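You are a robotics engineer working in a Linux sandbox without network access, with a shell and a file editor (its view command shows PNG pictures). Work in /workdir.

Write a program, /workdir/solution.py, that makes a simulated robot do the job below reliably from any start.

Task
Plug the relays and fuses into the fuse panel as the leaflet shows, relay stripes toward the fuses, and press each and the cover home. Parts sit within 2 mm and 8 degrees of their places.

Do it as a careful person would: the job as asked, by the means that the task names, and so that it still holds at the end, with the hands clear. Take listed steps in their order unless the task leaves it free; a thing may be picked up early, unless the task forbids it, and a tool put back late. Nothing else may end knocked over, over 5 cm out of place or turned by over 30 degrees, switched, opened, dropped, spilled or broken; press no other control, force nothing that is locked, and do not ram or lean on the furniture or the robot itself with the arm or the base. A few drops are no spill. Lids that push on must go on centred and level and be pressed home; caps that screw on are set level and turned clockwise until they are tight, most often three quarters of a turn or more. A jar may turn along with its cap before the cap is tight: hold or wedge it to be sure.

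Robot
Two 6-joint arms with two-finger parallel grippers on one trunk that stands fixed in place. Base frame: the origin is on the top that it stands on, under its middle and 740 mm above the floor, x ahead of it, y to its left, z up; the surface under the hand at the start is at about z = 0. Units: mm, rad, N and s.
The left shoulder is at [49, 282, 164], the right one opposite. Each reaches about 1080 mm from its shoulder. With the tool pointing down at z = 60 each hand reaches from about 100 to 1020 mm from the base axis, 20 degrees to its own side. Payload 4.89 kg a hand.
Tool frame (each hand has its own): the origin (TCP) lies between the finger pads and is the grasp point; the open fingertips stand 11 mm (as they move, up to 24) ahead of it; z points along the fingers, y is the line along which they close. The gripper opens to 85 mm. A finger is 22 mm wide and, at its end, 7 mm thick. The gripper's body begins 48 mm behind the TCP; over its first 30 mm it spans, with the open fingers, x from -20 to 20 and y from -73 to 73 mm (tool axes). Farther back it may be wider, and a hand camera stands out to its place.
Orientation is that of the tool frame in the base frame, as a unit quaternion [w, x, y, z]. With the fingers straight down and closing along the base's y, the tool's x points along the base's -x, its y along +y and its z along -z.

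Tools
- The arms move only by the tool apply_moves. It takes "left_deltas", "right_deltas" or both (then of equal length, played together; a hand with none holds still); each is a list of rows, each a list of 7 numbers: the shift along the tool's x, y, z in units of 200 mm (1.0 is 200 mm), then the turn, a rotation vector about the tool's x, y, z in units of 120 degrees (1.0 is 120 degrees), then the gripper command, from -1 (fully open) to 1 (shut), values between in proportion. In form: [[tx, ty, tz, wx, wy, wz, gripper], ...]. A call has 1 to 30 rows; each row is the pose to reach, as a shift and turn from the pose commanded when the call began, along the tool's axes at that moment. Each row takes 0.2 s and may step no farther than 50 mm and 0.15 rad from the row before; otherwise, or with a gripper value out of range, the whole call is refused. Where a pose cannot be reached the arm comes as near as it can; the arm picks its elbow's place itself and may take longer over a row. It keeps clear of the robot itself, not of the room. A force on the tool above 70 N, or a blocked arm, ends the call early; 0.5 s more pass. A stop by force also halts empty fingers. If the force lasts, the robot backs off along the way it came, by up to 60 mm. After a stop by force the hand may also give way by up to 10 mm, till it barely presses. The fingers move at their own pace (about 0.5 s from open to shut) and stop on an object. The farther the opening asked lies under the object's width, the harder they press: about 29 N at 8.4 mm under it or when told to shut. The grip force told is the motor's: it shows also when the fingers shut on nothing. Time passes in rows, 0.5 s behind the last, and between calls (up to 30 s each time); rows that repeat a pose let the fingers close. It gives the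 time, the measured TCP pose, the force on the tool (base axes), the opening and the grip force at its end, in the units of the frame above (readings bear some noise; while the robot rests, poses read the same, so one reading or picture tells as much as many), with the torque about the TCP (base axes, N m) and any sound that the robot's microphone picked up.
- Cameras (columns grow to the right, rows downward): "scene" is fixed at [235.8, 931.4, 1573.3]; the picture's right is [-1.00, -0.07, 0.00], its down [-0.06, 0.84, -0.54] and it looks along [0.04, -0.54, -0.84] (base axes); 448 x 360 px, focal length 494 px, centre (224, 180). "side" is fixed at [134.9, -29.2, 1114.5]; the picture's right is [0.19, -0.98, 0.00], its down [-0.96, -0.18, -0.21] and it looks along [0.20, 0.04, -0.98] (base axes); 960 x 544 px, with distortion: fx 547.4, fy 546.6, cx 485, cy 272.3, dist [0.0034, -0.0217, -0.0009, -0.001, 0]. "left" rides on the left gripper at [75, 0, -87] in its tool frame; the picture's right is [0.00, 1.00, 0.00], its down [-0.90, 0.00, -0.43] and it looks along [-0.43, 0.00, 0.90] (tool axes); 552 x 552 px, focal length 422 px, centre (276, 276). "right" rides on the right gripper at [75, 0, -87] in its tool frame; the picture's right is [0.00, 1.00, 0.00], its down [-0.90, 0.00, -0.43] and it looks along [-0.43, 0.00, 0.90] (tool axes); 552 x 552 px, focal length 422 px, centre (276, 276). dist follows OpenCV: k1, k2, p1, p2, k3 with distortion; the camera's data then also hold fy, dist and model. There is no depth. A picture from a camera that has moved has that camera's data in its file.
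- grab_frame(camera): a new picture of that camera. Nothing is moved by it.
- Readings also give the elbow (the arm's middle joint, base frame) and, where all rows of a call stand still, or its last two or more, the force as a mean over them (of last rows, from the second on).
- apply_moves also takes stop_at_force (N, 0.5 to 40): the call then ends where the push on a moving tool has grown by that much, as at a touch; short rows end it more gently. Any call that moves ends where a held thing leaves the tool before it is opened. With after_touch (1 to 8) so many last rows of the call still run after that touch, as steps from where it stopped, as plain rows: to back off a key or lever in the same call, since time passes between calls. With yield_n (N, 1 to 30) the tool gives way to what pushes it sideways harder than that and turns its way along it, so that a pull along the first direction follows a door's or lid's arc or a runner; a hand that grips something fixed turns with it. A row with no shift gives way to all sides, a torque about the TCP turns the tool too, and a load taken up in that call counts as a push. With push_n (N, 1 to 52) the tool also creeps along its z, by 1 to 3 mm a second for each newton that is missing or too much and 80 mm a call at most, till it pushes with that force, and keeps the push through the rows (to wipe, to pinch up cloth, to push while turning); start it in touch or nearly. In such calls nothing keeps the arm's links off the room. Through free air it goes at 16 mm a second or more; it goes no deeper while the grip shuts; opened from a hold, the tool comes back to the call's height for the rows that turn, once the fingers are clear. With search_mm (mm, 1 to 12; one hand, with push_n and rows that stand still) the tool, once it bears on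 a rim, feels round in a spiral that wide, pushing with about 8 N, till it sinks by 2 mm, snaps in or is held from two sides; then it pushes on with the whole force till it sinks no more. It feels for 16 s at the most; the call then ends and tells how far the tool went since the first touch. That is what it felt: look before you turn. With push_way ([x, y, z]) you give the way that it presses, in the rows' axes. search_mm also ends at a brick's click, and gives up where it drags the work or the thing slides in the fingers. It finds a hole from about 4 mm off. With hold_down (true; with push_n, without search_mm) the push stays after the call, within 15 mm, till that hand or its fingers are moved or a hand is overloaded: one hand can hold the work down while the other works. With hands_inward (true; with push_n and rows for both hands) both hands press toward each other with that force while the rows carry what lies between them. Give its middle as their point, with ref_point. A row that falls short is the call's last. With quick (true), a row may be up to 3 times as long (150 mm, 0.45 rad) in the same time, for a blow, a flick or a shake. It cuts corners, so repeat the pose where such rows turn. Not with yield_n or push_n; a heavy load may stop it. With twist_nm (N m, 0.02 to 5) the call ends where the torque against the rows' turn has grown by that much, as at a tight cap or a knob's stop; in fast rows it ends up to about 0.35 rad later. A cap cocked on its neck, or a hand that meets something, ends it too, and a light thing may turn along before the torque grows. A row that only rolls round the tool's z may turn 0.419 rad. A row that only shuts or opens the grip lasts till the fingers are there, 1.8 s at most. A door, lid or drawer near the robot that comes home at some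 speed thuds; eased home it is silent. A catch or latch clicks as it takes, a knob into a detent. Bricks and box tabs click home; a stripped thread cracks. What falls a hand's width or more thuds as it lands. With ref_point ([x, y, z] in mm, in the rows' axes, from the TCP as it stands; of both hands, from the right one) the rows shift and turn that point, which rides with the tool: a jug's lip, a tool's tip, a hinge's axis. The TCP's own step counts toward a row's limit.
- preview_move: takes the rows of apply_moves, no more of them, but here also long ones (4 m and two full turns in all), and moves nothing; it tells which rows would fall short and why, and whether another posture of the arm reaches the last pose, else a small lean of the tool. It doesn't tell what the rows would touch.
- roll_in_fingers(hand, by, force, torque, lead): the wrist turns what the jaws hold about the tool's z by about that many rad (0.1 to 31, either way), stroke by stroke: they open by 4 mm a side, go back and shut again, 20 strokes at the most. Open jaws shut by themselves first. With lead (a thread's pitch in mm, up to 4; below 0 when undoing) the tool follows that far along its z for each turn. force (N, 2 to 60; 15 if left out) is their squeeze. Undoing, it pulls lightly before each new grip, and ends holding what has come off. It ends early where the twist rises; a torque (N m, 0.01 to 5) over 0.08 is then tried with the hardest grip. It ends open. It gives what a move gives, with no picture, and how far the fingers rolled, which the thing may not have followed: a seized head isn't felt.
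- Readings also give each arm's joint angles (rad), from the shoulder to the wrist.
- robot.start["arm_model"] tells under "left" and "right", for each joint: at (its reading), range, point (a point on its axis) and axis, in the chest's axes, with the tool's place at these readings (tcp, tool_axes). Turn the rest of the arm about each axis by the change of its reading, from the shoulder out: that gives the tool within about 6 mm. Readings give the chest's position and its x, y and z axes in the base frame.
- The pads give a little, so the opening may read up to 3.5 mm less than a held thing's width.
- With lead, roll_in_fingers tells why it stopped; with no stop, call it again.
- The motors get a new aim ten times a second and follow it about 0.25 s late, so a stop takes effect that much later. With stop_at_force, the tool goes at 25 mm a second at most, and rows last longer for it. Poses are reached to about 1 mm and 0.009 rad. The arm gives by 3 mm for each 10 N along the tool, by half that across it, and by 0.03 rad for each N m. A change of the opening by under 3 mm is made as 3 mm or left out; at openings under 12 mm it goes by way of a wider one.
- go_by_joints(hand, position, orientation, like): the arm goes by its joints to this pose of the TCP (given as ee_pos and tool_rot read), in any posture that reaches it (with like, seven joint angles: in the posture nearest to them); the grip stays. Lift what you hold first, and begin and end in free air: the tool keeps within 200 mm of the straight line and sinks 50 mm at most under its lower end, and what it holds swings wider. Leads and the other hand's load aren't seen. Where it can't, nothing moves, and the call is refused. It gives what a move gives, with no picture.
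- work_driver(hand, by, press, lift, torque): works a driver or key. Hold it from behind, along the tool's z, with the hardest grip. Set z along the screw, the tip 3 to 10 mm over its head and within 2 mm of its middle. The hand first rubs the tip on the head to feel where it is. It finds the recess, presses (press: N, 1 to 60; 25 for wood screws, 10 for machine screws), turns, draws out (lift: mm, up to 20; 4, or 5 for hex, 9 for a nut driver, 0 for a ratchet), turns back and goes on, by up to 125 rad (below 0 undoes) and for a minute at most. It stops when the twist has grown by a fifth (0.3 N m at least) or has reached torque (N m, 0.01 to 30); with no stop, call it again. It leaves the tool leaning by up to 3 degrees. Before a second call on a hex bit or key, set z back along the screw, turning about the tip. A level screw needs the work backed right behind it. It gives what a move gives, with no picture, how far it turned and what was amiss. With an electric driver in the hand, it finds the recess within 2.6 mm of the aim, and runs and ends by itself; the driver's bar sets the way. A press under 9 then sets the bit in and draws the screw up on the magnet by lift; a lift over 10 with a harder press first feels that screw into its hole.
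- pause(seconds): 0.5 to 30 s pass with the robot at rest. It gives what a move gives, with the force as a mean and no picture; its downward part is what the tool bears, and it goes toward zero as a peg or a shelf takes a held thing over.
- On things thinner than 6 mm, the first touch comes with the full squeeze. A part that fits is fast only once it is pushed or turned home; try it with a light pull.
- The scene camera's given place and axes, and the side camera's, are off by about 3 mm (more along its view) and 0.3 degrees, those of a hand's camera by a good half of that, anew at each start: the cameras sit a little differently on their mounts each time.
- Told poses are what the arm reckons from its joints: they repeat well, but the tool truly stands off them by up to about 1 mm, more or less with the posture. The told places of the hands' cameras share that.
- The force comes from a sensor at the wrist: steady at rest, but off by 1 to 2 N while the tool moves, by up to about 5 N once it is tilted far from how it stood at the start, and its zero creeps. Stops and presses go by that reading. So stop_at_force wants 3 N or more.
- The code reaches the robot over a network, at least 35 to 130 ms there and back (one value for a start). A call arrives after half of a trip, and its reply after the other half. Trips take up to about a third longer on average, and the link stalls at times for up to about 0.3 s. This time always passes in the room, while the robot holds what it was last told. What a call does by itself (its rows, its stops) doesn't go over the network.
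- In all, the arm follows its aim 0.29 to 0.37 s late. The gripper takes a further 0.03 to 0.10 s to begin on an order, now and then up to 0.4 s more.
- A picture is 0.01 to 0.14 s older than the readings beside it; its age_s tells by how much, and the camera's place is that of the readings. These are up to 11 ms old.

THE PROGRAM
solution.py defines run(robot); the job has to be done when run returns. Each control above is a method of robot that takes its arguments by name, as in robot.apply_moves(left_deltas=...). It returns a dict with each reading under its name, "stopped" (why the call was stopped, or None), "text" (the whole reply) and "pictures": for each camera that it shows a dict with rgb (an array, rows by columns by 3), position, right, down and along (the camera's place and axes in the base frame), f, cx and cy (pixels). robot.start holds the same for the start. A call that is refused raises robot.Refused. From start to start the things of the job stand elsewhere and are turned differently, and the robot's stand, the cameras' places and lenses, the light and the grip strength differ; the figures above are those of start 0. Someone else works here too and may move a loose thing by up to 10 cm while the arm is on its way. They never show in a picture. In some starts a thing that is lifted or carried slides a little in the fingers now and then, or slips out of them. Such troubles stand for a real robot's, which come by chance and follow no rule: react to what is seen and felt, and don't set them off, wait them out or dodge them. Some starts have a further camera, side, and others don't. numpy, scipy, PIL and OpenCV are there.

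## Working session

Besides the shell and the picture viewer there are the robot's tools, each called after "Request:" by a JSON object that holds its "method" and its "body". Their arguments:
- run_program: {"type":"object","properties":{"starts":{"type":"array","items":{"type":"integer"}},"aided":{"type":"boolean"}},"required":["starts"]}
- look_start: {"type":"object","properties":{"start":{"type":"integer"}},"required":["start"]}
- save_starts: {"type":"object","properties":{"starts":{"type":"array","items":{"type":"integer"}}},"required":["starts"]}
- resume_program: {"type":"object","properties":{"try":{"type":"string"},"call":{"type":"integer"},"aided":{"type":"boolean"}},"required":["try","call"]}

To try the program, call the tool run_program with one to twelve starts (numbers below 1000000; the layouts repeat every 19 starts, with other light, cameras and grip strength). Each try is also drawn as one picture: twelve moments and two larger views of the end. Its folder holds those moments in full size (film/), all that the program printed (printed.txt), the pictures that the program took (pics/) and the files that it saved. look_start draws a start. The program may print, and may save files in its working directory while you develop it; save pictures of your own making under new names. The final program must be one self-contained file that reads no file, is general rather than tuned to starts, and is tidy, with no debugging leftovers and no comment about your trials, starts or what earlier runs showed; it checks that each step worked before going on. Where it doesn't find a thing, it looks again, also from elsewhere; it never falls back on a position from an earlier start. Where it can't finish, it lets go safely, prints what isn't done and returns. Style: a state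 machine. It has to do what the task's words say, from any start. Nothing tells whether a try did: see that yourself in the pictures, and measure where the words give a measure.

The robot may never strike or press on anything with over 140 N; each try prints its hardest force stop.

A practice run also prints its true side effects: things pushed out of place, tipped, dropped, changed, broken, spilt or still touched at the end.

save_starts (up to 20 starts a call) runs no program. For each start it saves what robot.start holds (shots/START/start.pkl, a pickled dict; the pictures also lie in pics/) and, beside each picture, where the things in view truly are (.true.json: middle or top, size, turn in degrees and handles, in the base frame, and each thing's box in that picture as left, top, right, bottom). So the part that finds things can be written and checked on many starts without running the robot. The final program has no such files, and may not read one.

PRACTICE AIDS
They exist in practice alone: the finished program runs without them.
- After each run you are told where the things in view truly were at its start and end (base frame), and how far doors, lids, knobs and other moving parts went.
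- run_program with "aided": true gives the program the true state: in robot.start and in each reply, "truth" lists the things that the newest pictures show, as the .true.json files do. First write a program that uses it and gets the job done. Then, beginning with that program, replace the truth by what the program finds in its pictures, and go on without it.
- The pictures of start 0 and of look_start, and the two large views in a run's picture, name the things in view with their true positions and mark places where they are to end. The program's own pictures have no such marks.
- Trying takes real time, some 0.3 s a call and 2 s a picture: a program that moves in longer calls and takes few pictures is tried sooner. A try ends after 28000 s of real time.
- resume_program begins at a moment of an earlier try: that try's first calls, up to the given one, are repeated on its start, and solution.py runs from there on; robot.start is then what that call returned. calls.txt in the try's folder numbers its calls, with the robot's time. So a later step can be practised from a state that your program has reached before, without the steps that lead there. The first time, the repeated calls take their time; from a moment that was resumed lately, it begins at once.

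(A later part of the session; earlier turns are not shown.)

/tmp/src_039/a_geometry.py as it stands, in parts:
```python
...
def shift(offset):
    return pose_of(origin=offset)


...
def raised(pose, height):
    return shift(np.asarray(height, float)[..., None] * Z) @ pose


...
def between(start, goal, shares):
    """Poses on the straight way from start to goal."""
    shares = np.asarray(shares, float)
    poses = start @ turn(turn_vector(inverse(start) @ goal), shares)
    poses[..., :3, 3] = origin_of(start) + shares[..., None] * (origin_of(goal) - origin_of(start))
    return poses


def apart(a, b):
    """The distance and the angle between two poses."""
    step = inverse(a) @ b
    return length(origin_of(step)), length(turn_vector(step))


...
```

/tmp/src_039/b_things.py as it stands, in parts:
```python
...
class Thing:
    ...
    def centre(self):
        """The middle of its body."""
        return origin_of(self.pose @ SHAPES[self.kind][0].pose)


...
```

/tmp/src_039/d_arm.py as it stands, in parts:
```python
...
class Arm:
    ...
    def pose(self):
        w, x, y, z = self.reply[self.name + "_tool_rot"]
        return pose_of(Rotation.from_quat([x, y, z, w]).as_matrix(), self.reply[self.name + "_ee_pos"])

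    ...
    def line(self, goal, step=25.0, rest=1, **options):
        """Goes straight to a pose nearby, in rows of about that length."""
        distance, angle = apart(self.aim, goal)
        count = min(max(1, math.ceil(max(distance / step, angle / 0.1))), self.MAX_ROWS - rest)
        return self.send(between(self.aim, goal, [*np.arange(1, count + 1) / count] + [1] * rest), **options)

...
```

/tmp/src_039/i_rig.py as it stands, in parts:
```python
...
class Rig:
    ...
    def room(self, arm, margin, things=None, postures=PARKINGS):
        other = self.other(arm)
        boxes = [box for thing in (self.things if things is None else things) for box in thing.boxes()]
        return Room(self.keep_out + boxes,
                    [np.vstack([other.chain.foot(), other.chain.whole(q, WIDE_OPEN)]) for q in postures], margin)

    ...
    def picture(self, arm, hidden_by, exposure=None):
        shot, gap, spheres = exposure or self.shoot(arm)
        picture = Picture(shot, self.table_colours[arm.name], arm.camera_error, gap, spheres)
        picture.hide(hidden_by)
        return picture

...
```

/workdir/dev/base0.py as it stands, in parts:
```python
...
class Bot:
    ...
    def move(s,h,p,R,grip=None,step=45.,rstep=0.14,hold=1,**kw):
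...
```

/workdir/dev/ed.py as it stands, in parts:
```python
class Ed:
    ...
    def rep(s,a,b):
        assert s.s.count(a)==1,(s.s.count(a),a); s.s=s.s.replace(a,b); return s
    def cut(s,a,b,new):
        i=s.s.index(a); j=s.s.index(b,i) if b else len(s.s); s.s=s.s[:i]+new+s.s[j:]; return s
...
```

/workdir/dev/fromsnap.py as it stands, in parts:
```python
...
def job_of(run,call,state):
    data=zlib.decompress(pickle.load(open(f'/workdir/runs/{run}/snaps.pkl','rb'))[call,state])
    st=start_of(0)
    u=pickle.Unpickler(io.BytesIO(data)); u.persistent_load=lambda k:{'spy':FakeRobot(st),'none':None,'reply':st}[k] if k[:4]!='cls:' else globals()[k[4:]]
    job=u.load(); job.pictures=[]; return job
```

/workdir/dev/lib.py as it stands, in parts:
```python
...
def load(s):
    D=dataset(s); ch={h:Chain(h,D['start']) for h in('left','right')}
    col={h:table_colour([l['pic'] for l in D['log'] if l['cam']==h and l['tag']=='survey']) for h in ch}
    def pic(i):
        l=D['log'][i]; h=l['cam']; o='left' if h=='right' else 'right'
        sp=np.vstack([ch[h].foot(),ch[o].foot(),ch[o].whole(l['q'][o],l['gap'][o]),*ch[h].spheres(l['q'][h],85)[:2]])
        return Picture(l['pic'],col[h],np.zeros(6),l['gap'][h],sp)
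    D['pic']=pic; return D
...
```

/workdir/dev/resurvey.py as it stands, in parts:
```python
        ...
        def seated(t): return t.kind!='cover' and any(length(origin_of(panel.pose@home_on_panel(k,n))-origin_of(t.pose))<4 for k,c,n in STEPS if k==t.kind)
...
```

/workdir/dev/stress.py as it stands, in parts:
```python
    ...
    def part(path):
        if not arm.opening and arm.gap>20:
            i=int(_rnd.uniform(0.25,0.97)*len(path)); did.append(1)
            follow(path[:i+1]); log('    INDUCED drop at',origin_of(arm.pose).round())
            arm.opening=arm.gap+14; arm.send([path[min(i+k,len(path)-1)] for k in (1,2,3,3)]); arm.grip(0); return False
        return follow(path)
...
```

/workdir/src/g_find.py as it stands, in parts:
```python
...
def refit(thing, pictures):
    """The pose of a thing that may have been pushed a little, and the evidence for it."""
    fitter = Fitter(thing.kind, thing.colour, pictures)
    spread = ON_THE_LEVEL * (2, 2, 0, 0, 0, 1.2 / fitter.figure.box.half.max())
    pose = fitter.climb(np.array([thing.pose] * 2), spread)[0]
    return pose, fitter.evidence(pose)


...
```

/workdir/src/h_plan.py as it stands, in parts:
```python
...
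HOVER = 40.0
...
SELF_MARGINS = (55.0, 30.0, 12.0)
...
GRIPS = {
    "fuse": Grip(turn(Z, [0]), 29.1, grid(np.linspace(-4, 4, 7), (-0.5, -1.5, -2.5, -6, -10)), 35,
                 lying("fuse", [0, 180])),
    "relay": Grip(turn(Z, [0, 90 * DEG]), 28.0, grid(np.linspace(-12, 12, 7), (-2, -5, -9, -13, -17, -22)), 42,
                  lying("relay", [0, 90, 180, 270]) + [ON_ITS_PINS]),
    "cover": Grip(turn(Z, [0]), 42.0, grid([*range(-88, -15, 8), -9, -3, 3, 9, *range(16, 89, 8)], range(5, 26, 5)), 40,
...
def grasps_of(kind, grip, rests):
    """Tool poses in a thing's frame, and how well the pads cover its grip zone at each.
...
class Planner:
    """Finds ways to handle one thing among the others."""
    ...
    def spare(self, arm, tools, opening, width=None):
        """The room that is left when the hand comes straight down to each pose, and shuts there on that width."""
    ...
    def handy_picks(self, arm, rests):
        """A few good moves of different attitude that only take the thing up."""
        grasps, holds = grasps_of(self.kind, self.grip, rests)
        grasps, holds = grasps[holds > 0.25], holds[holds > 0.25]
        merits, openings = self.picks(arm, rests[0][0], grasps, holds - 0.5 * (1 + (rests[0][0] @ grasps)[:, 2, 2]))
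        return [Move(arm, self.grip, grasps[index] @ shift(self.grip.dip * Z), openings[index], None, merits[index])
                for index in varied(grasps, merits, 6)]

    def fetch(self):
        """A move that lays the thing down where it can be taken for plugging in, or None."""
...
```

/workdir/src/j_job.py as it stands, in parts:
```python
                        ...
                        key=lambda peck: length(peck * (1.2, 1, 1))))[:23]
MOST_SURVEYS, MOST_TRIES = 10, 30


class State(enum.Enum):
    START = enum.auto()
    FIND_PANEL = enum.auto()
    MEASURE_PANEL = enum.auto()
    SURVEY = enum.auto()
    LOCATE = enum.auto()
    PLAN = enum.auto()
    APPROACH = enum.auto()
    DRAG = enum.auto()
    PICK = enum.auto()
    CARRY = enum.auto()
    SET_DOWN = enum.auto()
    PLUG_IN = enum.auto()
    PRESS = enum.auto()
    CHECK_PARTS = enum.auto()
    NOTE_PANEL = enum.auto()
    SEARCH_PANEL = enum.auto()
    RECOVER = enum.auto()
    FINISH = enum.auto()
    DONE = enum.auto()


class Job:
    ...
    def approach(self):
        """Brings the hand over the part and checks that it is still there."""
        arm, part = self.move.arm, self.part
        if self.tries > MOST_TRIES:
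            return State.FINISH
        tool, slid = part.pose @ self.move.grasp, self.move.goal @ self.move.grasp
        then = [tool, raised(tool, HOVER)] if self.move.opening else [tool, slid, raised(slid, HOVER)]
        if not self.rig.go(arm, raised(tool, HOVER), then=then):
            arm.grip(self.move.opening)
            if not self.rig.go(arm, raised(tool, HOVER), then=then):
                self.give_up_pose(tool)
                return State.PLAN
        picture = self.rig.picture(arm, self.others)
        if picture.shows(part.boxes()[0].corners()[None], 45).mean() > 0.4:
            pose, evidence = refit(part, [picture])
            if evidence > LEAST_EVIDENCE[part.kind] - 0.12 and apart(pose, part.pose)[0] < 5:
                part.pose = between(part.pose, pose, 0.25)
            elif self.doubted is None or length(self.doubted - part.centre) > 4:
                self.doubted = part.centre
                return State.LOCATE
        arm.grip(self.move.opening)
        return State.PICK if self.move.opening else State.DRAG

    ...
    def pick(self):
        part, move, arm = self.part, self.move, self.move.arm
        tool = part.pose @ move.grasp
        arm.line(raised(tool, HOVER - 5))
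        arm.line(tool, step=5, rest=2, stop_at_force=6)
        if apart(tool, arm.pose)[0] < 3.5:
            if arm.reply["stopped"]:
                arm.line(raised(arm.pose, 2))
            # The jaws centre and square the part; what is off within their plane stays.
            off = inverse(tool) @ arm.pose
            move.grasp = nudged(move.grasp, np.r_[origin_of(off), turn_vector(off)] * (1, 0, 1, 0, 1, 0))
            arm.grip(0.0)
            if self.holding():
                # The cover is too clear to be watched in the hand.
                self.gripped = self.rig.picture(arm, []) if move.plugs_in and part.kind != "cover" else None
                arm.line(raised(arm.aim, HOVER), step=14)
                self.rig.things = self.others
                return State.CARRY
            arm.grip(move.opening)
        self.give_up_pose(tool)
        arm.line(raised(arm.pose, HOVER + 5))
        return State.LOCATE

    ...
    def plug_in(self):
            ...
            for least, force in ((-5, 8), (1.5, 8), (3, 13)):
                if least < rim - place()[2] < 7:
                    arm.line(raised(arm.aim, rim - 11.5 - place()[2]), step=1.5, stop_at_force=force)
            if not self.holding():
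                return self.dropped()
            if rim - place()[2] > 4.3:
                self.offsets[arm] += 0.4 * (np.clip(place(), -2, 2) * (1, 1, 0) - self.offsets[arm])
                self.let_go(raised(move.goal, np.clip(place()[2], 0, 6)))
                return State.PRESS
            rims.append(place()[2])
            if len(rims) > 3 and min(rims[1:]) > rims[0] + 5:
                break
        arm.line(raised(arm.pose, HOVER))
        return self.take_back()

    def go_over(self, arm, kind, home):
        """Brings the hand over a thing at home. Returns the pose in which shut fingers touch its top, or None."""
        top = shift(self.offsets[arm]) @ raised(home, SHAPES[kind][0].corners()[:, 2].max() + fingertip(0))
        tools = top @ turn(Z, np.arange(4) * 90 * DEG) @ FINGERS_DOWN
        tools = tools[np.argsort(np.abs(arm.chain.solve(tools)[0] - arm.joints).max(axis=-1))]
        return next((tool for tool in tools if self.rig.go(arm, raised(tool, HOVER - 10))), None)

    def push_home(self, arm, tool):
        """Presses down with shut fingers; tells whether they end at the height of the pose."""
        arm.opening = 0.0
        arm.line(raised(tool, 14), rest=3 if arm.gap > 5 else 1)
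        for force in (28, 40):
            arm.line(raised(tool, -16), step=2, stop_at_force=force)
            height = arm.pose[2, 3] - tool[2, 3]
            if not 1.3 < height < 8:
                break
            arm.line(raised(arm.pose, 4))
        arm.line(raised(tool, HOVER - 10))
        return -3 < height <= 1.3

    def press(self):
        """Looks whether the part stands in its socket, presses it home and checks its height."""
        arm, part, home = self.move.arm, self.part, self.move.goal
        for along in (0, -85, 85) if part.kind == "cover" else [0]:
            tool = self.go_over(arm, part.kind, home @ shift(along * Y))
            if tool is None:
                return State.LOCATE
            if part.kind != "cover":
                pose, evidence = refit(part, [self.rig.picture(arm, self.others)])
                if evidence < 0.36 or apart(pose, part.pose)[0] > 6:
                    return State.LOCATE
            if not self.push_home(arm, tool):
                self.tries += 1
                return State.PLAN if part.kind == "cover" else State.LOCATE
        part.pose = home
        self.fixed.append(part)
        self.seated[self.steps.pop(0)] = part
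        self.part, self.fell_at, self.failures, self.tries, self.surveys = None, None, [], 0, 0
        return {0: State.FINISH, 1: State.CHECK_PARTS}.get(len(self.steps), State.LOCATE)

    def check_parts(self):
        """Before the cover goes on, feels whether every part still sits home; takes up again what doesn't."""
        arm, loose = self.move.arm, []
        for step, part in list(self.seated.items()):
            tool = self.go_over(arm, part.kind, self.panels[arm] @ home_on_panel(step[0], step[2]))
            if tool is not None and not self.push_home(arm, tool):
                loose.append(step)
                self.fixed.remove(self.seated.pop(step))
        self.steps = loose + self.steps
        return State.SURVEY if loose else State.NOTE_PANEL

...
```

```bash
cd /workdir; cat src/h_plan.py src/d_arm.py
```

```text
# --------------------------------------------------------------------------------------
# Planning how to take, carry and drag things
# --------------------------------------------------------------------------------------

HOVER = 40.0
LET_GO_HEIGHT = 4.0
SELF_MARGINS = (55.0, 30.0, 12.0)
SOCKET_ROOM = {"fuse": 0.3, "relay": 1.5, "cover": 1.5}
STEEPEST_LEAN = 66 * DEG


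@dataclass
class Grip:
    """A way to close the jaws on a thing: along the x of one of these sides, which are frames in the thing's."""
    sides: np.ndarray
    width: float
    zone: np.ndarray  # Points (across, up) on a side that the pads should cover.
    full: int  # So many of them make a full grip.
    attitudes: list  # In these the thing may be laid down to be taken anew.
    setbacks: tuple = (0, 2, 4, 8, 12, 16)  # By so much the fingertips may stay behind their deepest place.
    slack: float = 0.0  # By so much the width is uncertain.
    dip: float = 0.0  # By so much the fingers go deeper than is safe, to graze the support.


def lying(kind, rolls):
    tilt, height = LYING[kind]
    return [(tilt @ turn(Z, roll * DEG), height) for roll in rolls]


# The grips for plugging in. A fuse is held by the ends of its lip.
GRIPS = {
    "fuse": Grip(turn(Z, [0]), 29.1, grid(np.linspace(-4, 4, 7), (-0.5, -1.5, -2.5, -6, -10)), 35,
                 lying("fuse", [0, 180])),
    "relay": Grip(turn(Z, [0, 90 * DEG]), 28.0, grid(np.linspace(-12, 12, 7), (-2, -5, -9, -13, -17, -22)), 42,
                  lying("relay", [0, 90, 180, 270]) + [ON_ITS_PINS]),
    "cover": Grip(turn(Z, [0]), 42.0, grid([*range(-88, -15, 8), -9, -3, 3, 9, *range(16, 89, 8)], range(5, 26, 5)), 40,
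                  lying("cover", [0])),
}
# A fuse that has fallen among the parts on the panel is taken from any two sides if it lies flat, or by its faces.
OTHER_FUSE_GRIPS = [
    Grip(shift(-11 * Z) @ turn(Y, np.arange(0, 180, 15) * DEG), 34.0, grid((-0.7, 0, 0.7), (-8, -4, 4, 8)), 30,
         lying("fuse", [0, 180]), setbacks=(0,), slack=14.0, dip=1.8),
    Grip(turn(Z, [90 * DEG]), 8.4, grid(np.linspace(-13, 13, 9), np.linspace(-21, -1, 7)), 30, STANDING["fuse"],
         setbacks=(0, 4, 8, 12, 16, 18, 20, 21, 22)),
]


@dataclass
class Move:
    """Takes a thing with the tool at grasp, in the thing's frame, and brings it to the goal."""
    arm: Arm
    grip: Grip
    grasp: np.ndarray
    opening: float
    goal: np.ndarray
    merit: float = 0.0
    plugs_in: bool = False


def finger_height(tools, gap):
    return placed(tools, finger_points(gap))[..., 2].min(axis=-1)


def hand_height(tools):
    spheres = hand_spheres(WIDE_OPEN)
    return (placed(tools, spheres[:, :3])[..., 2] - spheres[:, 3]).min(axis=-1)


def upright_enough(tools):
    return -tools[..., 2, 2] > math.cos(STEEPEST_LEAN)


def grasps_of(kind, grip, rests):
    """Tool poses in a thing's frame, and how well the pads cover its grip zone at each.

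    Each rest is a pose of the thing and the height that the fingers must stay above there.
    """
    zone, width, tip = np.c_[np.zeros(len(grip.zone)), grip.zone], grip.width, fingertip(grip.width)
    reach = np.abs(zone[:, 1]).max() / 2 + 6
    side, lean, flip, across = grid(range(len(grip.sides)), range(0, 360, 5), (0, 180),
                                    np.linspace(-reach, reach, 11)).T
    sides = grip.sides[side.astype(int)]
    grasps = (sides @ shift(zone.mean(axis=0)) @ turn(X, lean * DEG) @ frame(Y, -Z) @ turn(Z, flip * DEG)
              @ shift(across[:, None] * X + (12 - tip) * Z))
    usable = np.all([upright_enough(pose @ grasps) for pose, _ in rests], axis=0)
    grasps, sides = grasps[usable], sides[usable]
    back = np.zeros(len(grasps))
    for pose, floor in rests:
        tools = pose @ grasps
        back = np.maximum(back, (floor - finger_height(tools, width)) / -tools[:, 2, 2])
    grasps = grasps @ shift(-np.add.outer(grip.setbacks, back)[..., None] * Z)
    hand = hand_spheres(width)
    clear = (SHAPES[kind][0].distance(placed(grasps, hand[:, :3])) > hand[:, 3]).all(axis=-1)
    pads = placed(inverse(grasps) @ sides, zone)
    holds = (ramp(PAD_HALF_WIDTH - np.abs(pads[..., 0]), -1, 1) * ramp(tip - pads[..., 2], -1, 1)).sum(axis=-1)
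    return grasps.reshape(-1, 4, 4), (clear * holds).ravel() / grip.full


def varied(grasps, merits, count):
    """The numbers of the best grasps, no two of them of nearly the same attitude."""
    chosen, merits = [], merits.copy()
    while len(chosen) < count and (merits > 0).any():
        chosen.append(merits.argmax())
        merits[apart(grasps[chosen[-1]], grasps)[1] < 0.25] = -1
    return chosen


class Planner:
    """Finds ways to handle one thing among the others."""

    def __init__(self, thing, grip, others, homes, rooms, failures):
        self.thing, self.others, self.homes, self.rooms, self.failures = thing, others, homes, rooms, failures
        self.kind, self.grip, self.last_grip, self.arms = thing.kind, grip, GRIPS[thing.kind], list(rooms)
        self.panel = next(other for other in others if other.kind == "panel")
        up = np.abs(thing.pose[2])
        self.on_edge = {"fuse": up[1] < 0.3, "relay": False, "cover": up[0] > 0.8}[self.kind]
        self.rest = (thing.pose, floor_under(thing.centre, others) + 1.5)
        # After each failure the fingers are given more room at their sides.
        self.caution = min(1.5 * len(failures), 4)

    def spare(self, arm, tools, opening, width=None):
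        """The room that is left when the hand comes straight down to each pose, and shuts there on that width."""
        room, shut = self.rooms[arm], finger_points(width - 6) if width else None
        spare = room.clearance(arm.chain, tools, opening, shut, on_table=True)
        for height in (HOVER, 12):
            free = spare > 0
            spare[free] = np.minimum(spare[free], room.clearance(arm.chain, raised(tools[free], height), opening, shut))
        for failed_arm, failed in self.failures:
            if failed_arm is arm and len(tools):
                distance, angle = apart(failed, tools)
                spare[(distance < 20) & (angle < 0.2)] = -1
        return spare

    def picks(self, arm, pose, grasps, holds):
        """The merit of each grasp, below zero where it can't be taken, and the opening for it."""
        tools = pose @ grasps
        merits, openings = np.full(len(tools), -1.0), np.zeros(len(tools))
        for play, bonus in ((16, 0.15), (9, 0.0)):
            opening = self.grip.width + self.grip.slack + play
            spare = self.spare(arm, raised(tools, self.caution), opening, self.grip.width)
            for height in (10, 20):
                fingers = placed(raised(tools, height), finger_points(opening))
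                spare[SHAPES[self.kind][0].moved(pose).distance(fingers).min(axis=-1) < 2] = -1
            merit = np.where(spare > 1 + self.caution, holds + bonus + np.minimum(spare, 7) / 20, -1)
            openings[merit > merits], merits = opening, np.maximum(merit, merits)
        return merits, openings

    def plug_grasps(self, arm, rest, home):
        """The grasps of a resting thing with which an arm can also plug it in."""
        home, width = raised(home, LET_GO_HEIGHT), self.last_grip.width
        grasps, holds = grasps_of(self.kind, self.last_grip, [rest, (home, PANEL_TOP + LET_GO_HEIGHT + 1)])
        grasps, holds = grasps[holds > 0.4], holds[holds > 0.4]
        spare = self.spare(arm, home @ grasps, width + 9, width)
        usable = spare > SOCKET_ROOM[self.kind]
        if self.rooms[arm].self_margin == SELF_MARGINS[-1]:
            # As a last resort the fingers may brush a neighbour's sides.
            usable = self.spare(arm, home @ grasps, width + 9) > 1.5
        steepness = -np.maximum((home @ grasps)[:, 2, 2], (rest[0] @ grasps)[:, 2, 2])
        merits = holds + np.clip(spare, 0, 7) / 15 + 0.3 * ramp(spare, 0.3, 2.3) + 0.8 * steepness
        return grasps[usable], merits[usable]

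    def direct(self):
        """The best move that takes the thing straight to one of its homes, or None."""
        moves = []
        for (rank, arm), home in itertools.product(enumerate(self.arms), self.homes[:2 * self.thing.facing_known]):
            grasps, holds = self.plug_grasps(arm, self.rest, home)
            merits, openings = self.picks(arm, self.thing.pose, grasps, holds)
            if (merits > 0).any():
                best = merits.argmax()
                merit = merits[best] - 0.05 * rank
                moves.append(Move(arm, self.grip, grasps[best], openings[best], home, merit, plugs_in=True))
        return max(moves, key=lambda move: move.merit, default=None)

    def free_places(self):
        """Places on the table with room around them, the handiest first."""
        places = grid(np.arange(90, 640, 30), np.arange(-540, 541, 30), [8])
        room = np.min([box.distance(places) for other in self.others for box in other.boxes()], axis=0)
        inside = -TABLE.moved(self.panel.pose).distance(places - 100 * Z)
        cost = length(places - self.panel.centre) + 0.5 * length(places - self.thing.centre) - 2 * np.minimum(room, 80)
        return places[np.argsort(cost)][((room > 45) & (inside > 80))[np.argsort(cost)]]

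    def final_grasps(self, attitude):
        """A few arms and grasps that would plug the thing in from this attitude."""
        found, pose = [], at_rest(self.kind, attitude, 0, 0, 0)
        for arm, home in itertools.product(self.arms, self.homes):
            grasps, holds = self.plug_grasps(arm, (pose, 1.5), home)
            found += [(arm, grasps[index]) for index in varied(grasps, holds * (hand_height(pose @ grasps) > 12), 4)]
        return found

    def handy_picks(self, arm, rests):
        """A few good moves of different attitude that only take the thing up."""
        grasps, holds = grasps_of(self.kind, self.grip, rests)
        grasps, holds = grasps[holds > 0.25], holds[holds > 0.25]
        merits, openings = self.picks(arm, rests[0][0], grasps, holds - 0.5 * (1 + (rests[0][0] @ grasps)[:, 2, 2]))
        return [Move(arm, self.grip, grasps[index] @ shift(self.grip.dip * Z), openings[index], None, merits[index])
                for index in varied(grasps, merits, 6)]

    def fetch(self):
        """A move that lays the thing down where it can be taken for plugging in, or None."""
        places, width = self.free_places(), self.last_grip.width
        # A cover that lies open side up is turned over in two moves, by way of its end.
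        attitudes = COVER_ON_END if self.kind == "cover" and self.thing.pose[2, 2] < -0.5 else self.grip.attitudes
        for attitude in sorted(attitudes, key=lambda attitude: -attitude[0][2, :3] @ self.thing.pose[2, :3]):
            rests = [self.rest, (at_rest(self.kind, attitude, 0, 0, 0), 1.5)]
            moves = sorted((move for arm in self.arms for move in self.handy_picks(arm, rests)),
                           key=lambda move: -move.merit)
            # A fuse that is stood on its edge will be tipped over before it is plugged in.
            last = LYING["fuse"] if attitudes is STANDING["fuse"] else attitude
            finals = self.final_grasps(last) if moves else []
            for first in range(0, len(places) if finals else 0, 40):
                x, y, yaw = np.array([(*place[:2], yaw * DEG) for place in places[first:first + 40]
                                      for yaw in range(0, 360, 30)]).T
                ready, usable = at_rest(self.kind, last, x, y, yaw), np.zeros(len(x), bool)
                for arm, grasp in finals:
                    usable[~usable] = self.spare(arm, ready[~usable] @ grasp, width + 16, width) > 9
                goals = at_rest(self.kind, attitude, x, y, yaw)[usable]
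                for move in moves:
                    tools = raised(goals @ move.grasp, self.grip.dip)
                    free = goals[self.spare(move.arm, tools, self.grip.width + 16, self.grip.width) > 6]
                    if len(free):
                        # The hand should not have to swing far with its load.
                        joints = move.arm.chain.solve(np.array([self.thing.pose, *free]) @ move.grasp)[0]
                        move.goal = free[np.argmin(np.abs(joints[1:] - joints[0]).sum(axis=-1)
                                                   + np.linspace(0, 2, len(free)))]
                        return move
        return None

    def slides(self):
        """Shifts over the table that meet nothing, those that leave most room beside the thing first."""
        thing = self.thing
        boxes = POST + [box for other in self.others for box in other.boxes()]
        bearing, distance = grid(np.arange(0, 360, 10) * DEG, (20, 35, 60, 100, 160)).T
        slides = distance[:, None] * turn(Z, bearing)[:, :3, 0]

        def gaps(points):
            return np.min([box.distance(points).min(axis=-1) for box in boxes], axis=0)

        points = placed(thing.pose, outline_points(self.kind)[::2])
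        if self.kind == "fuse" and not thing.facing_known:
            points = np.vstack([points, 2 * thing.centre - points])
        passing = gaps(points + np.linspace(0, 1, 15)[:, None, None, None] * slides[:, None])
        rubbing = np.maximum(np.minimum(passing[0], 2) - passing.min(axis=0), 0)
        across = thing.pose[:3, :2].T[np.abs(thing.pose[2, :2]).argmin()]
        beside = placed(upright(*thing.centre[:2], heading(across), thing.centre[2]), grid((-26, 26), (-11, 11), [0]))
        inward = length(thing.centre - self.panel.centre) - length(thing.centre + slides - self.panel.centre)
        merits = (np.minimum(gaps(beside + slides[:, None]), 18) + 0.3 * np.minimum(passing[-1], 20)
                  + 0.05 * inward - 0.05 * distance - 8 * rubbing)
        merits[TABLE.moved(self.panel.pose).distance((thing.centre + slides) * (1, 1, 0) - 100 * Z) > -50] = -np.inf
        if self.on_edge:
            # What stands on an edge is to be tipped over.
            thinnest = thing.pose[:3, SHAPES[self.kind][0].half.argmin()]
            merits[(np.abs(unit(slides) @ thinnest) < 0.7) | (distance > 60)] -= 20
        if thing.centre[2] > PANEL_TOP:
            # Fingers that slip off it must not get far among the parts on the panel.
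            merits[distance > 35] -= 30
        chosen = []
        while len(chosen) < 10 and merits.max() > (-15 if len(chosen) > 1 else -29):
            chosen.append(slides[merits.argmax()])
            merits[length(slides - chosen[-1]) < 0.4 * length(chosen[-1])] = -np.inf
        return chosen

    def drag(self):
        """A move that slides the thing under the shut fingertips, if it can to where it can be taken; or None."""
        thing = self.thing
        if (self.rooms[self.arms[0]].self_margin > SELF_MARGINS[-1] and not self.on_edge
                and any(self.handy_picks(arm, [self.rest]) for arm in self.arms)):
            return None
        top = thing.centre + (60 - min(entry_depth(box, thing.centre + 60 * Z, -Z) for box in thing.boxes())) * Z
        lean, bearing, spin = grid((0, 18, 36, 52), range(0, 360, 30), range(0, 360, 45)).T * DEG
        tools = turn(Z, bearing) @ turn(Y, lean) @ turn(Z, spin - bearing) @ FINGERS_DOWN
        tips = placed(tools, finger_points(0))
        lowest = np.exp(tips[..., 2].min(axis=-1, keepdims=True) - tips[..., 2])[..., None]
        tools = shift(top - np.sum(tips * lowest, axis=1) / lowest.sum(axis=1)) @ tools
        starts = {arm: self.spare(arm, raised(tools, 2), 0) for arm in self.arms}
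        moves = []
        for slide, arm in itertools.product(self.slides(), self.arms):
            spare = starts[arm].copy()
            for share in (1, 0.66, 0.33):
                free = spare > 1
                spare[free] = np.minimum(spare[free], self.spare(arm, shift(share * slide + 2 * Z) @ tools[free], 0))
            steps = shift(np.linspace(0, 1, 2 + int(length(slide) / 6))[:, None] * slide + 2 * Z)
            ranking = np.argsort(20 * lean - np.minimum(spare, 6))
            best = next((index for index in ranking[spare[ranking] > 1][:12]
                         if self.spare(arm, steps @ tools[index], 0).min() > 1), None)
            if best is not None:
                # A cover on its side tips only when it is pressed at its leading edge.
                lead = shift(17 * unit(slide) * (self.on_edge and self.kind == "cover"))
                move = Move(arm, self.grip, inverse(thing.pose) @ lead @ tools[best], 0.0, shift(slide) @ thing.pose)
                rest = (shift(0.9 * slide) @ thing.pose, self.rest[1])
                if any(self.handy_picks(taker, [rest]) for taker in self.arms):
                    return move
                moves.append(move)
        return min(moves, key=lambda move: length(origin_of(move.goal) - self.panel.centre), default=None)


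# --------------------------------------------------------------------------------------
# Driving one arm
# --------------------------------------------------------------------------------------

class Arm:
    """Turns tool poses into rows of apply_moves and keeps the newest readings."""

    MAX_ROWS, ROW_LENGTH, ROW_TURN = 24, 42.0, 0.125

    def __init__(self, robot, name):
        self.robot, self.name = robot, name
        self.chain = Chain(name, robot.start)
        self.reply = robot.start
        self.aim = self.pose
        self.opening = WIDE_OPEN
        self.camera_error = np.zeros(6)

    @property
    def pose(self):
        w, x, y, z = self.reply[self.name + "_tool_rot"]
        return pose_of(Rotation.from_quat([x, y, z, w]).as_matrix(), self.reply[self.name + "_ee_pos"])

    @property
    def joints(self):
        return np.delete(self.reply[self.name + "_joint angles"], 2)

    @property
    def gap(self):
        return self.reply[self.name + "_finger_gap"]

    def rows(self, poses):
        steps = inverse(self.aim) @ np.array(poses)
        turns = turn_vector(steps)
        for last, vector in zip(turns, turns[1:]):
            # Past half a turn, a row has to go on the same way round as the one before.
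            vector += 2 * math.pi * unit(vector) * np.round(unit(vector) @ (last - vector) / (2 * math.pi))
        grip = np.full((len(steps), 1), 1 - 2 * self.opening / WIDE_OPEN)
        rows = np.hstack([origin_of(steps) / 200, turns / (120 * DEG), grip])
        return {self.name + "_deltas": rows.tolist()}

    def can_follow(self, path, then=()):
        """Whether the robot's own check lets the arm run along a path and on through some more poses."""
        picked = np.unique(np.linspace(0, len(path) - 1, 30 - len(then)).astype(int))
        try:
            return "would meet" not in self.robot.preview_move(**self.rows([*path[picked], *then]))["text"]
        except self.robot.Refused:
            return False

    def send(self, poses, **options):
        """One call through these poses. Tells whether it ran to its end."""
        try:
            self.reply = self.robot.apply_moves(**self.rows(poses), **options)
        except self.robot.Refused:
            return False
        ended = not self.reply["stopped"]
        distance, angle = apart(poses[-1], self.pose)
        # The commanded pose is not told: track it, and draw it toward the readings.
        trusted = ended and "push_n" not in options and distance < 1.6 and angle < 0.02
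        self.aim = between(poses[-1], self.pose, 0.3 if trusted else 1.0)
        return ended

    def follow(self, path):
        """Runs along a dense path in as few rows as the limits allow."""
        rows, last = [], self.aim
        for here, ahead in zip(path, [*path[1:], None]):
            if ahead is None:
                rows += [here, here]
                break
            distance, angle = apart(last, ahead)
            corner = apart(here, ahead)[0] < 1e-6 < apart(last, here)[0]
            if corner or distance > self.ROW_LENGTH or angle > self.ROW_TURN:
                rows += [here] * (2 if corner else 1)
                last = here
        while rows:
            batch, rows = rows[:self.MAX_ROWS - 2], rows[self.MAX_ROWS - 2:]
            if (not self.send([between(self.aim, batch[0], 0.5), *batch, batch[-1]])
                    or apart(batch[-1], self.pose)[0] > 8):
                return False
        return True

    def line(self, goal, step=25.0, rest=1, **options):
        """Goes straight to a pose nearby, in rows of about that length."""
        distance, angle = apart(self.aim, goal)
        count = min(max(1, math.ceil(max(distance / step, angle / 0.1))), self.MAX_ROWS - rest)
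        return self.send(between(self.aim, goal, [*np.arange(1, count + 1) / count] + [1] * rest), **options)

    def grip(self, opening):
        self.opening = opening
        self.send([self.aim] * 3)
```

```bash
cd /workdir; cat dev/fromsnap.py; cat dev/brief.sh; for d in runs/0[2-4]*; do [ -f $d/log.txt ] && grep -q "^FINISH 14" $d/log.txt && echo -n "$(basename $d):$(grep -c 'heard: snap' $d/log.txt) "; done; echo; grep -h -B1 -A3 "^PRESS 13" runs/041_start24[467]/log.txt | cut -c1-120
```

```text
exec(open('/workdir/dev/fake.py').read())
import io,zlib
def job_of(run,call,state):
    data=zlib.decompress(pickle.load(open(f'/workdir/runs/{run}/snaps.pkl','rb'))[call,state])
    st=start_of(0)
    u=pickle.Unpickler(io.BytesIO(data)); u.persistent_load=lambda k:{'spy':FakeRobot(st),'none':None,'reply':st}[k] if k[:4]!='cls:' else globals()[k[4:]]
    job=u.load(); job.pictures=[]; return job
#!/bin/bash
# brief.sh RUNPREFIX : notable events
for f in runs/$1_start*/log.txt; do echo "$(basename $(dirname $f)) snaps $(grep -c 'heard: snap' $f) drops $(grep -c 'left the tool' $f) slid $(grep -c SLID $f) goFAIL $(grep -c 'go FAILED' $f) pecks $(grep -c ' 8 stop' $f)"; grep -E "REFUSED|wrong|push_home|blocked|its limit|out of reach|Traceback" $f | sed 's/  */ /g' | cut -c1-170 | head -${2:-4}; done
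021_start201:14 021_start202:14 021_start204:14 021_start205:14 021_start207:14 022_start208:14 022_start209:14 022_start214:14 022_start216:14 024_start206:14 024_start211:14 024_start212:14 024_start213:14 024_start215:14 024_start217:14 025_start218:14 025_start219:14 025_start220:14 025_start221:14 025_start222:14 025_start223:14 028_start222:1 033_start222:1 035_start222:1 036_start222:1 037_start224:14 037_start225:14 037_start226:14 037_start227:14 037_start228:14 037_start229:14 038_start230:14 038_start231:14 038_start233:14 041_start243:14 041_start244:14 041_start246:14 041_start247:14 
      #1831 r [339.9 -59.3  52.2] F [-3.7  3.1  8.6] gap 42.0 8  off [0.2 0.9 1.1]
PRESS 13  #1833 t4070 r3353
      #1837 r [340.4 -59.5  77.9] F [-3.2  2.2  4. ] gap 0.0 28 stop  heard: snap
      #1842 r [ 339.7 -144.5   77.8] F [-2.8  3.   4.9] gap 0.0 28 stop 
      #1847 r [340.3  25.6  77.9] F [-2.9  2.4  4.5] gap 0.0 28 stop 
--
      #1575 l [340.3  39.7  52.8] F [0.4 3.9 1. ] gap 41.9 8 stop off [0.4 1.1 1.7]
PRESS 13  #1577 t3184 r2254
      #1581 l [340.   38.9  77.9] F [0.3 1.1 0.9] gap 0.0 28 stop  heard: snap
      #1586 l [340.5 -45.5  77.7] F [0.7 2.  1.3] gap 0.0 28 stop 
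      #1591 l [340.5 124.6  77.9] F [0.4 1.5 1.4] gap 0.0 28 stop 
--
      #2106 l [340.  -59.2  51.9] F [-0.3  0.9  0.8] gap 42.0 8 stop off [1.3 0.7 1.2]
PRESS 13  #2108 t4716 r3513
      #2112 l [340.1 -60.3  78.6] F [-0.1 -0.2  1.8] gap 0.0 28 stop  heard: snap
      #2117 l [ 340.6 -144.9   78.8] F [-0.4 -0.2  1.7] gap 0.0 28 stop 
      #2122 l [339.8  25.1  78.6] F [0.7 0.1 2.1] gap 0.0 28 stop 
```

```bash
cd /workdir; grep -n "^PLAN 13" runs/041_start245/log.txt; cat > work/f245.py <<'EOF'
exec(open('/workdir/dev/fromsnap.py').read())
sn=pickle.load(open('/workdir/runs/041_start245/snaps.pkl','rb'))
k=[k for k in sn if k[1]=='PLAN' and k[0]>1865][0]; j=job_of('041_start245',*k)
print(k,j.part.centre,j.part.pose[:3,:3],len(j.failures),j.tries,[(t.name,t.centre.round()) for t in j.others if t not in j.fixed])
home=j.home(j.rig.arms[0])
for m in SELF_MARGINS[:1]:
    rooms={a:j.rig.room(a,m,j.others) for a in j.rig.arms}
    P=Planner(j.part,GRIPS['cover'],j.others,[home],rooms,j.failures)
    print('rest floor',P.rest[1])
    for a in j.rig.arms:
        g,h=grasps_of('cover',P.grip,[P.rest]); print(len(g),(h>0.25).sum())
        g=g[h>0.25]; tools=j.part.pose@g
        for op,w in((58,42),(51,42),(58,None)): print(op,w,np.sort(P.spare(a,raised(tools,P.caution),op,w))[-3:])
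        print(a.name,len(P.handy_picks(a,[P.rest])))
    print(P.fetch())
EOF
OMP_NUM_THREADS=1 python3 work/f245.py; sed -n 150,245p src/c_body.py
```

```text
556:PLAN 13  #1633 t3286 r2238
570:PLAN 13  #1658 t3338 r2259
583:PLAN 13  #1682 t3377 r2275
596:PLAN 13  #1706 t3416 r2290
609:PLAN 13  #1730 t3455 r2306
650:PLAN 13  #1881 t3688 r2408
666:PLAN 13  #1965 t3863 r2582
681:PLAN 13  #2046 t4031 r2706
695:PLAN 13  #2127 t4201 r2808
709:PLAN 13  #2202 t4351 r2905
724:PLAN 13  #2283 t4520 r3018
(1881, 'PLAN') [342.48 -53.03  39.02] [[ 1. -0.  0.]
 [ 0.  1. -0.]
 [ 0.  0.  1.]] 1 7 [('fuse block', array([ 371., -335.,   11.])), ('relay block', array([357., 252.,  11.]))]
rest floor 27.5
3564 1160
58 42 [2.39 2.39 2.39]
51 42 [2.39 2.39 2.39]
58 None [7.25 7.27 7.34]
right 0
3564 1160
58 42 [2.39 2.39 2.39]
51 42 [2.39 2.39 2.39]
58 None [7.27 7.34 7.34]
left 0
None
        if not reached.any():
            return spare
        q, tools = q[reached], tools[reached]
        upper, fore, wrist, hand = chain.spheres(q, gap)
        fine = finger_points(gap) if load is None else np.vstack([finger_points(gap), load])
        points = placed(tools, fine)
        arm = np.concatenate([upper, fore, wrist], axis=-2)
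        lowest = points[..., 2].min(axis=-1)
        least = np.where(lowest > -0.5, 100.0, lowest) if on_table else lowest
        for spheres, margin in ((hand, self.HAND_MARGIN), (arm, self.ARM_MARGIN)):
            least = np.minimum(least, (spheres[..., 2] - spheres[..., 3]).min(axis=-1) - margin)
        reach = length(fine).max()
        for box in POST + self.boxes:
            distance = box.distance(origin_of(tools))
            near = distance < reach + 40
            if near.any():
                least[near] = np.minimum(least[near], box.distance(points[near]).min(axis=-1))
            for spheres, margin, extent in ((hand, self.HAND_MARGIN, 230), (arm, self.ARM_MARGIN, 2000)):
                near = (distance < extent) & ((spheres[..., 2] - spheres[..., 3]).min(axis=-1)
                                              < box.corners()[:, 2].max() + 40)
                if near.any():
                    gaps = box.distance(spheres[near, :, :3]) - spheres[near, :, 3]
                    least[near] = np.minimum(least[near], gaps.min(axis=-1) - margin)
        tips = np.concatenate([points[:, ::7], np.zeros(points[:, ::7].shape[:-1] + (1,))], axis=-1)
        grip = np.concatenate([hand, tips], axis=-2)
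        ends = np.concatenate([grip, wrist], axis=-2)
        clear = least > -5
        grip, ends, whole = grip[clear], ends[clear], np.concatenate([grip, arm], axis=-2)[clear]
        others = np.max([sphere_gaps(whole, posture) for posture in self.postures], axis=0)
        gaps = [sphere_gaps(ends, upper[clear]), sphere_gaps(ends, chain.foot()), sphere_gaps(grip, fore[clear]),
                others + 0.25 * self.self_margin]
        posts = [(box.distance(whole[..., :3]) - whole[..., 3]).min(axis=-1) - 0.4 * self.self_margin for box in POST]
        least[clear] = np.min([least[clear], *posts, np.min(gaps, axis=0) - self.self_margin], axis=0)
        spare[reached] = least
        return spare

    def route(self, chain, start, goal, gap, load=None):
        """A dense path of tool poses from start to goal that stays as low as it can, or None."""
        ends = np.array([start, goal])
        spares = self.clearance(chain, ends, gap, load)
        if spares[1] < 0:
            return None

        def leg(*choices):
            """The first free path through one of these lists of stops."""
            for stops, straight in itertools.product(choices, (True, False)):
                path = np.concatenate([sweep(chain, a, b, straight) for a, b in zip(stops, stops[1:])])
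                # The margin grows from what the ends leave to its full size.
                away = length((origin_of(path)[:, None] - origin_of(ends))[..., :2])
                margins = np.minimum((spares - 1 + 0.08 * away).min(axis=1), 12)
                if (all((self.clearance(chain, path[::step], gap, load) >= margins[::step]).all() for step in (8, 1))
                        and np.abs(np.diff(chain.solve(path)[0], axis=0)).max() < 0.4):
                    return list(path)
            return []

        for lift in (0, 20, 45, 80, 140, 220, 350):
            path = leg([start, raised(start, lift), raised(goal, lift), goal])
            if path:
            stops = waypoints(chain, ends, min(ends[:, 2, 3].min(), 250) + lift)
            for stop in stops[self.clearance(chain, stops, gap, load) > 15][:6 * (lift > 20)]:
                there = leg([start, raised(start, max(stop[2, 3] - start[2, 3], 0)), stop], [start, stop])
                back = there and leg([stop, raised(goal, max(stop[2, 3] - goal[2, 3], 0)), goal], [stop, goal])
                if back:
                    return np.array(there + back)
        return None


def waypoints(chain, ends, height):
    """Poses with the fingers down in the open middle of the table, those nearest to the way first."""
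    joints = chain.solve(ends)[0]
    stops = shift(grid((200, 300, 400, 500), chain.side * np.array([-60, 60, 180, 300]), [height])) @ FINGERS_DOWN
    stops = stops @ turn(Z, chain.side * (joints[:, 5].mean() - chain.solve(stops)[0][:, 5]))
    return stops[np.argsort(length(chain.solve(stops)[0][:, None] - joints).sum(axis=1))]


def sweep(chain, start, goal, straight):
    """Poses that turn as the joints would, along a line or along the joints' own arc."""
    ends = chain.solve(np.array([start, goal]))[0]
    count = 2 + int(max(apart(start, goal)[0] / 12, np.abs(ends[1] - ends[0]).sum() / 0.05))
    poses = chain.tool(np.linspace(*ends, count))
    line = np.linspace(origin_of(start), origin_of(goal), count)
    kept = slice(0, 3) if straight else slice(2, 3)
    poses[:, kept, 3] = line[:, kept]
    poses[0], poses[-1] = start, goal
    return poses


def view_poses(target, distance, tilts, bearings):
    """Tool poses whose camera looks at the target, tilted from straight down toward a bearing."""
    tilt, bearing = grid(tilts, bearings).T
    tools = turn(Z, bearing) @ turn(Y, CAMERA_PITCH - tilt) @ FINGERS_DOWN
    cameras = tools @ CAMERA_ON_TOOL
    return shift(target - distance * cameras[:, :3, 2] - origin_of(cameras)) @ tools
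```

```bash
cd /workdir; cp -r src /tmp/src_041; cat > work/edit1.py <<'EOF'
import sys; sys.path.insert(0,'dev')
from ed import Ed
with Ed('src/h_plan.py') as e:
    e.rep('''        # After each failure the fingers are given more room at their sides.
        self.caution = min(1.5 * len(failures), 4)
''','''        # After each failure with a part the fingers are given more room at their sides.
        self.caution = 0 if self.kind == "cover" else min(1.5 * len(failures), 4)
''')
with Ed('src/d_arm.py') as e:
    e.rep('''        self.camera_error = np.zeros(6)
''','''        self.camera_error = np.zeros(6)
        self.heard_snap = False
''')
    e.rep('''        ended = not self.reply["stopped"]
''','''        self.heard_snap |= "snap" in self.reply["text"]
        ended = not self.reply["stopped"]
''')
with Ed('src/j_job.py') as e:
    e.rep('''    PRESS = enum.auto()
''','''    PRESS_PART = enum.auto()
    PRESS_COVER = enum.auto()
''')
    e.rep('''                part.pose = between(part.pose, pose, 0.25)
''','''                # From so near only one end of the cover shows, which tells its place poorly.
                part.pose = between(part.pose, pose, 0.0 if part.kind == "cover" else 0.25)
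''')
    e.rep('''                self.rig.things = self.others
                return State.CARRY
''','''                self.rig.things, arm.heard_snap = self.others, False
                return State.CARRY
''')
    e.rep('''                return State.PRESS
''','''                return State.PRESS_COVER if self.part.kind == "cover" else State.PRESS_PART
''')
    e.cut('''    def push_home(self, arm, tool):''','''    def check_parts(self):''','''    def push_home(self, arm, tool):
        """Presses down with shut fingers; tells how far above the pose they end."""
        arm.opening = 0.0
        arm.line(raised(tool, 14), rest=3 if arm.gap > 5 else 1)
        for force in (28, 40):
            arm.line(raised(tool, -16), step=2, stop_at_force=force)
            height = arm.pose[2, 3] - tool[2, 3]
            if not HOME_HEIGHT < height < 8:
                break
            arm.line(raised(arm.pose, 4))
        arm.line(raised(tool, HOVER - 10))
        return height

    def press_part(self):
        """Looks whether the part stands in its socket, presses it home and checks its height."""
        arm, part = self.move.arm, self.part
        tool = self.go_over(arm, part.kind, self.move.goal)
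        if tool is None:
            return State.LOCATE
        pose, evidence = refit(part, [self.rig.picture(arm, self.others)])
        if evidence < 0.36 or apart(pose, part.pose)[0] > 6:
            return State.LOCATE
        if -3 < self.push_home(arm, tool) <= HOME_HEIGHT:
            return self.next_step()
        self.tries += 1
        return State.LOCATE

    def press_cover(self):
        """Presses the cover in its middle and at both ends. It is home if it has snapped in and lies flat."""
        arm, heights = self.move.arm, []
        for along in (0, -85, 85):
            tool = self.go_over(arm, "cover", self.move.goal @ shift(along * Y))
            heights.append(np.nan if tool is None else self.push_home(arm, tool))
        if arm.heard_snap and not any(height > 2 for height in heights):
            return self.next_step()
        self.tries += 1
        middle, slope = heights[0], heights[2] - heights[1]
        if 0 < middle < 5 and 2 < abs(slope) < 9:
            # The high end rests on its lug, so the cover lies too far toward the other end.
            self.part.pose = self.part.pose @ shift(-math.copysign(3, slope) * Y)
            return State.PLAN
        return State.SEARCH_PANEL

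    def next_step(self):
        self.part.pose = self.move.goal
        self.fixed.append(self.part)
        self.seated[self.steps.pop(0)] = self.part
        self.part, self.fell_at, self.failures, self.tries, self.surveys = None, None, [], 0, 0
        return {0: State.FINISH, 1: State.CHECK_PARTS}.get(len(self.steps), State.LOCATE)

''')
    e.rep('''            if tool is not None and not self.push_home(arm, tool):
''','''            if tool is not None and not -3 < self.push_home(arm, tool) <= HOME_HEIGHT:
''')
    e.rep('''MOST_SURVEYS, MOST_TRIES = 10, 30
''','''MOST_SURVEYS, MOST_TRIES = 10, 30
# By so much a part's top may seem too high when it is home.
HOME_HEIGHT = 1.3
''')
EOF
cat dev/ed.py; python3 work/edit1.py; grep -n "def push_home" -A62 src/j_job.py | tail -12; grep -n "tone(\|layers\|\.rgb" src/*.py dev/trace.py | cut -c1-190
```

```text
class Ed:
    def __init__(s,p): s.p='/workdir/'+p; s.s=open(s.p).read()
    def rep(s,a,b):
        assert s.s.count(a)==1,(s.s.count(a),a); s.s=s.s.replace(a,b); return s
    def cut(s,a,b,new):
        i=s.s.index(a); j=s.s.index(b,i) if b else len(s.s); s.s=s.s[:i]+new+s.s[j:]; return s
    def __enter__(s): return s
    def __exit__(s,t,*a):
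        if t is None: open(s.p,'w').write(s.s)
449-        """Before the cover goes on, feels whether every part still sits home; takes up again what doesn't."""
450-        arm, loose = self.move.arm, []
451-        for step, part in list(self.seated.items()):
452-            tool = self.go_over(arm, part.kind, self.panels[arm] @ home_on_panel(step[0], step[2]))
453-            if tool is not None and not -3 < self.push_home(arm, tool) <= HOME_HEIGHT:
454-                loose.append(step)
455-                self.fixed.remove(self.seated.pop(step))
456-        self.steps = loose + self.steps
457-        return State.SURVEY if loose else State.NOTE_PANEL
458-
459-    def note_panel(self):
460-        """Takes pictures of the filled panel: if the clear cover falls there, it shows only against these."""
src/e_picture.py:81:        self.rgb, self.focal, self.centre = shot["rgb"], shot["f"], np.array([shot["cx"], shot["cy"]])
src/e_picture.py:85:        self.chroma, self.light = log_colours(self.rgb)
src/e_picture.py:89:        self.layers = {}
src/e_picture.py:143:    def tone(self, name):
src/e_picture.py:145:        if name not in self.layers:
src/e_picture.py:156:            self.layers[name] = (np.exp(-0.25 * miss ** 2 - 0.04 * miss ** 4)
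src/e_picture.py:160:                self.layers[name] = np.maximum(self.layers[name], self.tone("dark"))
src/e_picture.py:162:                self.layers[name] *= ramp(self.table_light() - self.light, 0.08, 0.3)
src/e_picture.py:163:        return self.layers[name]
src/e_picture.py:176:        self.layers = {"smoke": np.float32(ramp(length(cv2.GaussianBlur(change, (0, 0), 1.2) * (2, 2, 1)), 0.07, 0.2))}
src/e_picture.py:180:        bare = cv2.erode(np.where(self.tone("table") > 0.6, self.light, -0.5), np.ones((5, 5), np.uint8))
src/e_picture.py:185:        if "edges" not in self.layers:
src/e_picture.py:190:            self.layers["edges"] = tensor / (cv2.blur(strongest, (3, 3))[..., None] + 0.02) ** 2
src/e_picture.py:191:        return self.layers["edges"]
src/f_fit.py:40:        body = picture.tone(self.tone or colour)
src/f_fit.py:54:            return np.where(paints == 1, sample(picture.tone("black"), pixels), values) if self.black_base else values
src/f_fit.py:61:            fill -= 2 * mean(sample(picture.tone("black"), pixels) * (paints == 0), facing, pixels, points, 0.0)
src/f_fit.py:89:            marks.append(mean(np.where(behind, 0.5, sample(picture.tone(tone), pixels)),
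src/g_find.py:19:    def tone(self, name, height):
src/g_find.py:27:            total += shown * sample(picture.tone(name), pixels)
src/g_find.py:33:        tone, weight = self.tone(name, height), self.weight
src/g_find.py:98:    shares = sum(sample(cv2.GaussianBlur(picture.tone(fitter.colour), (0, 0), 20), picture.project(around[None])[0])[0]
```

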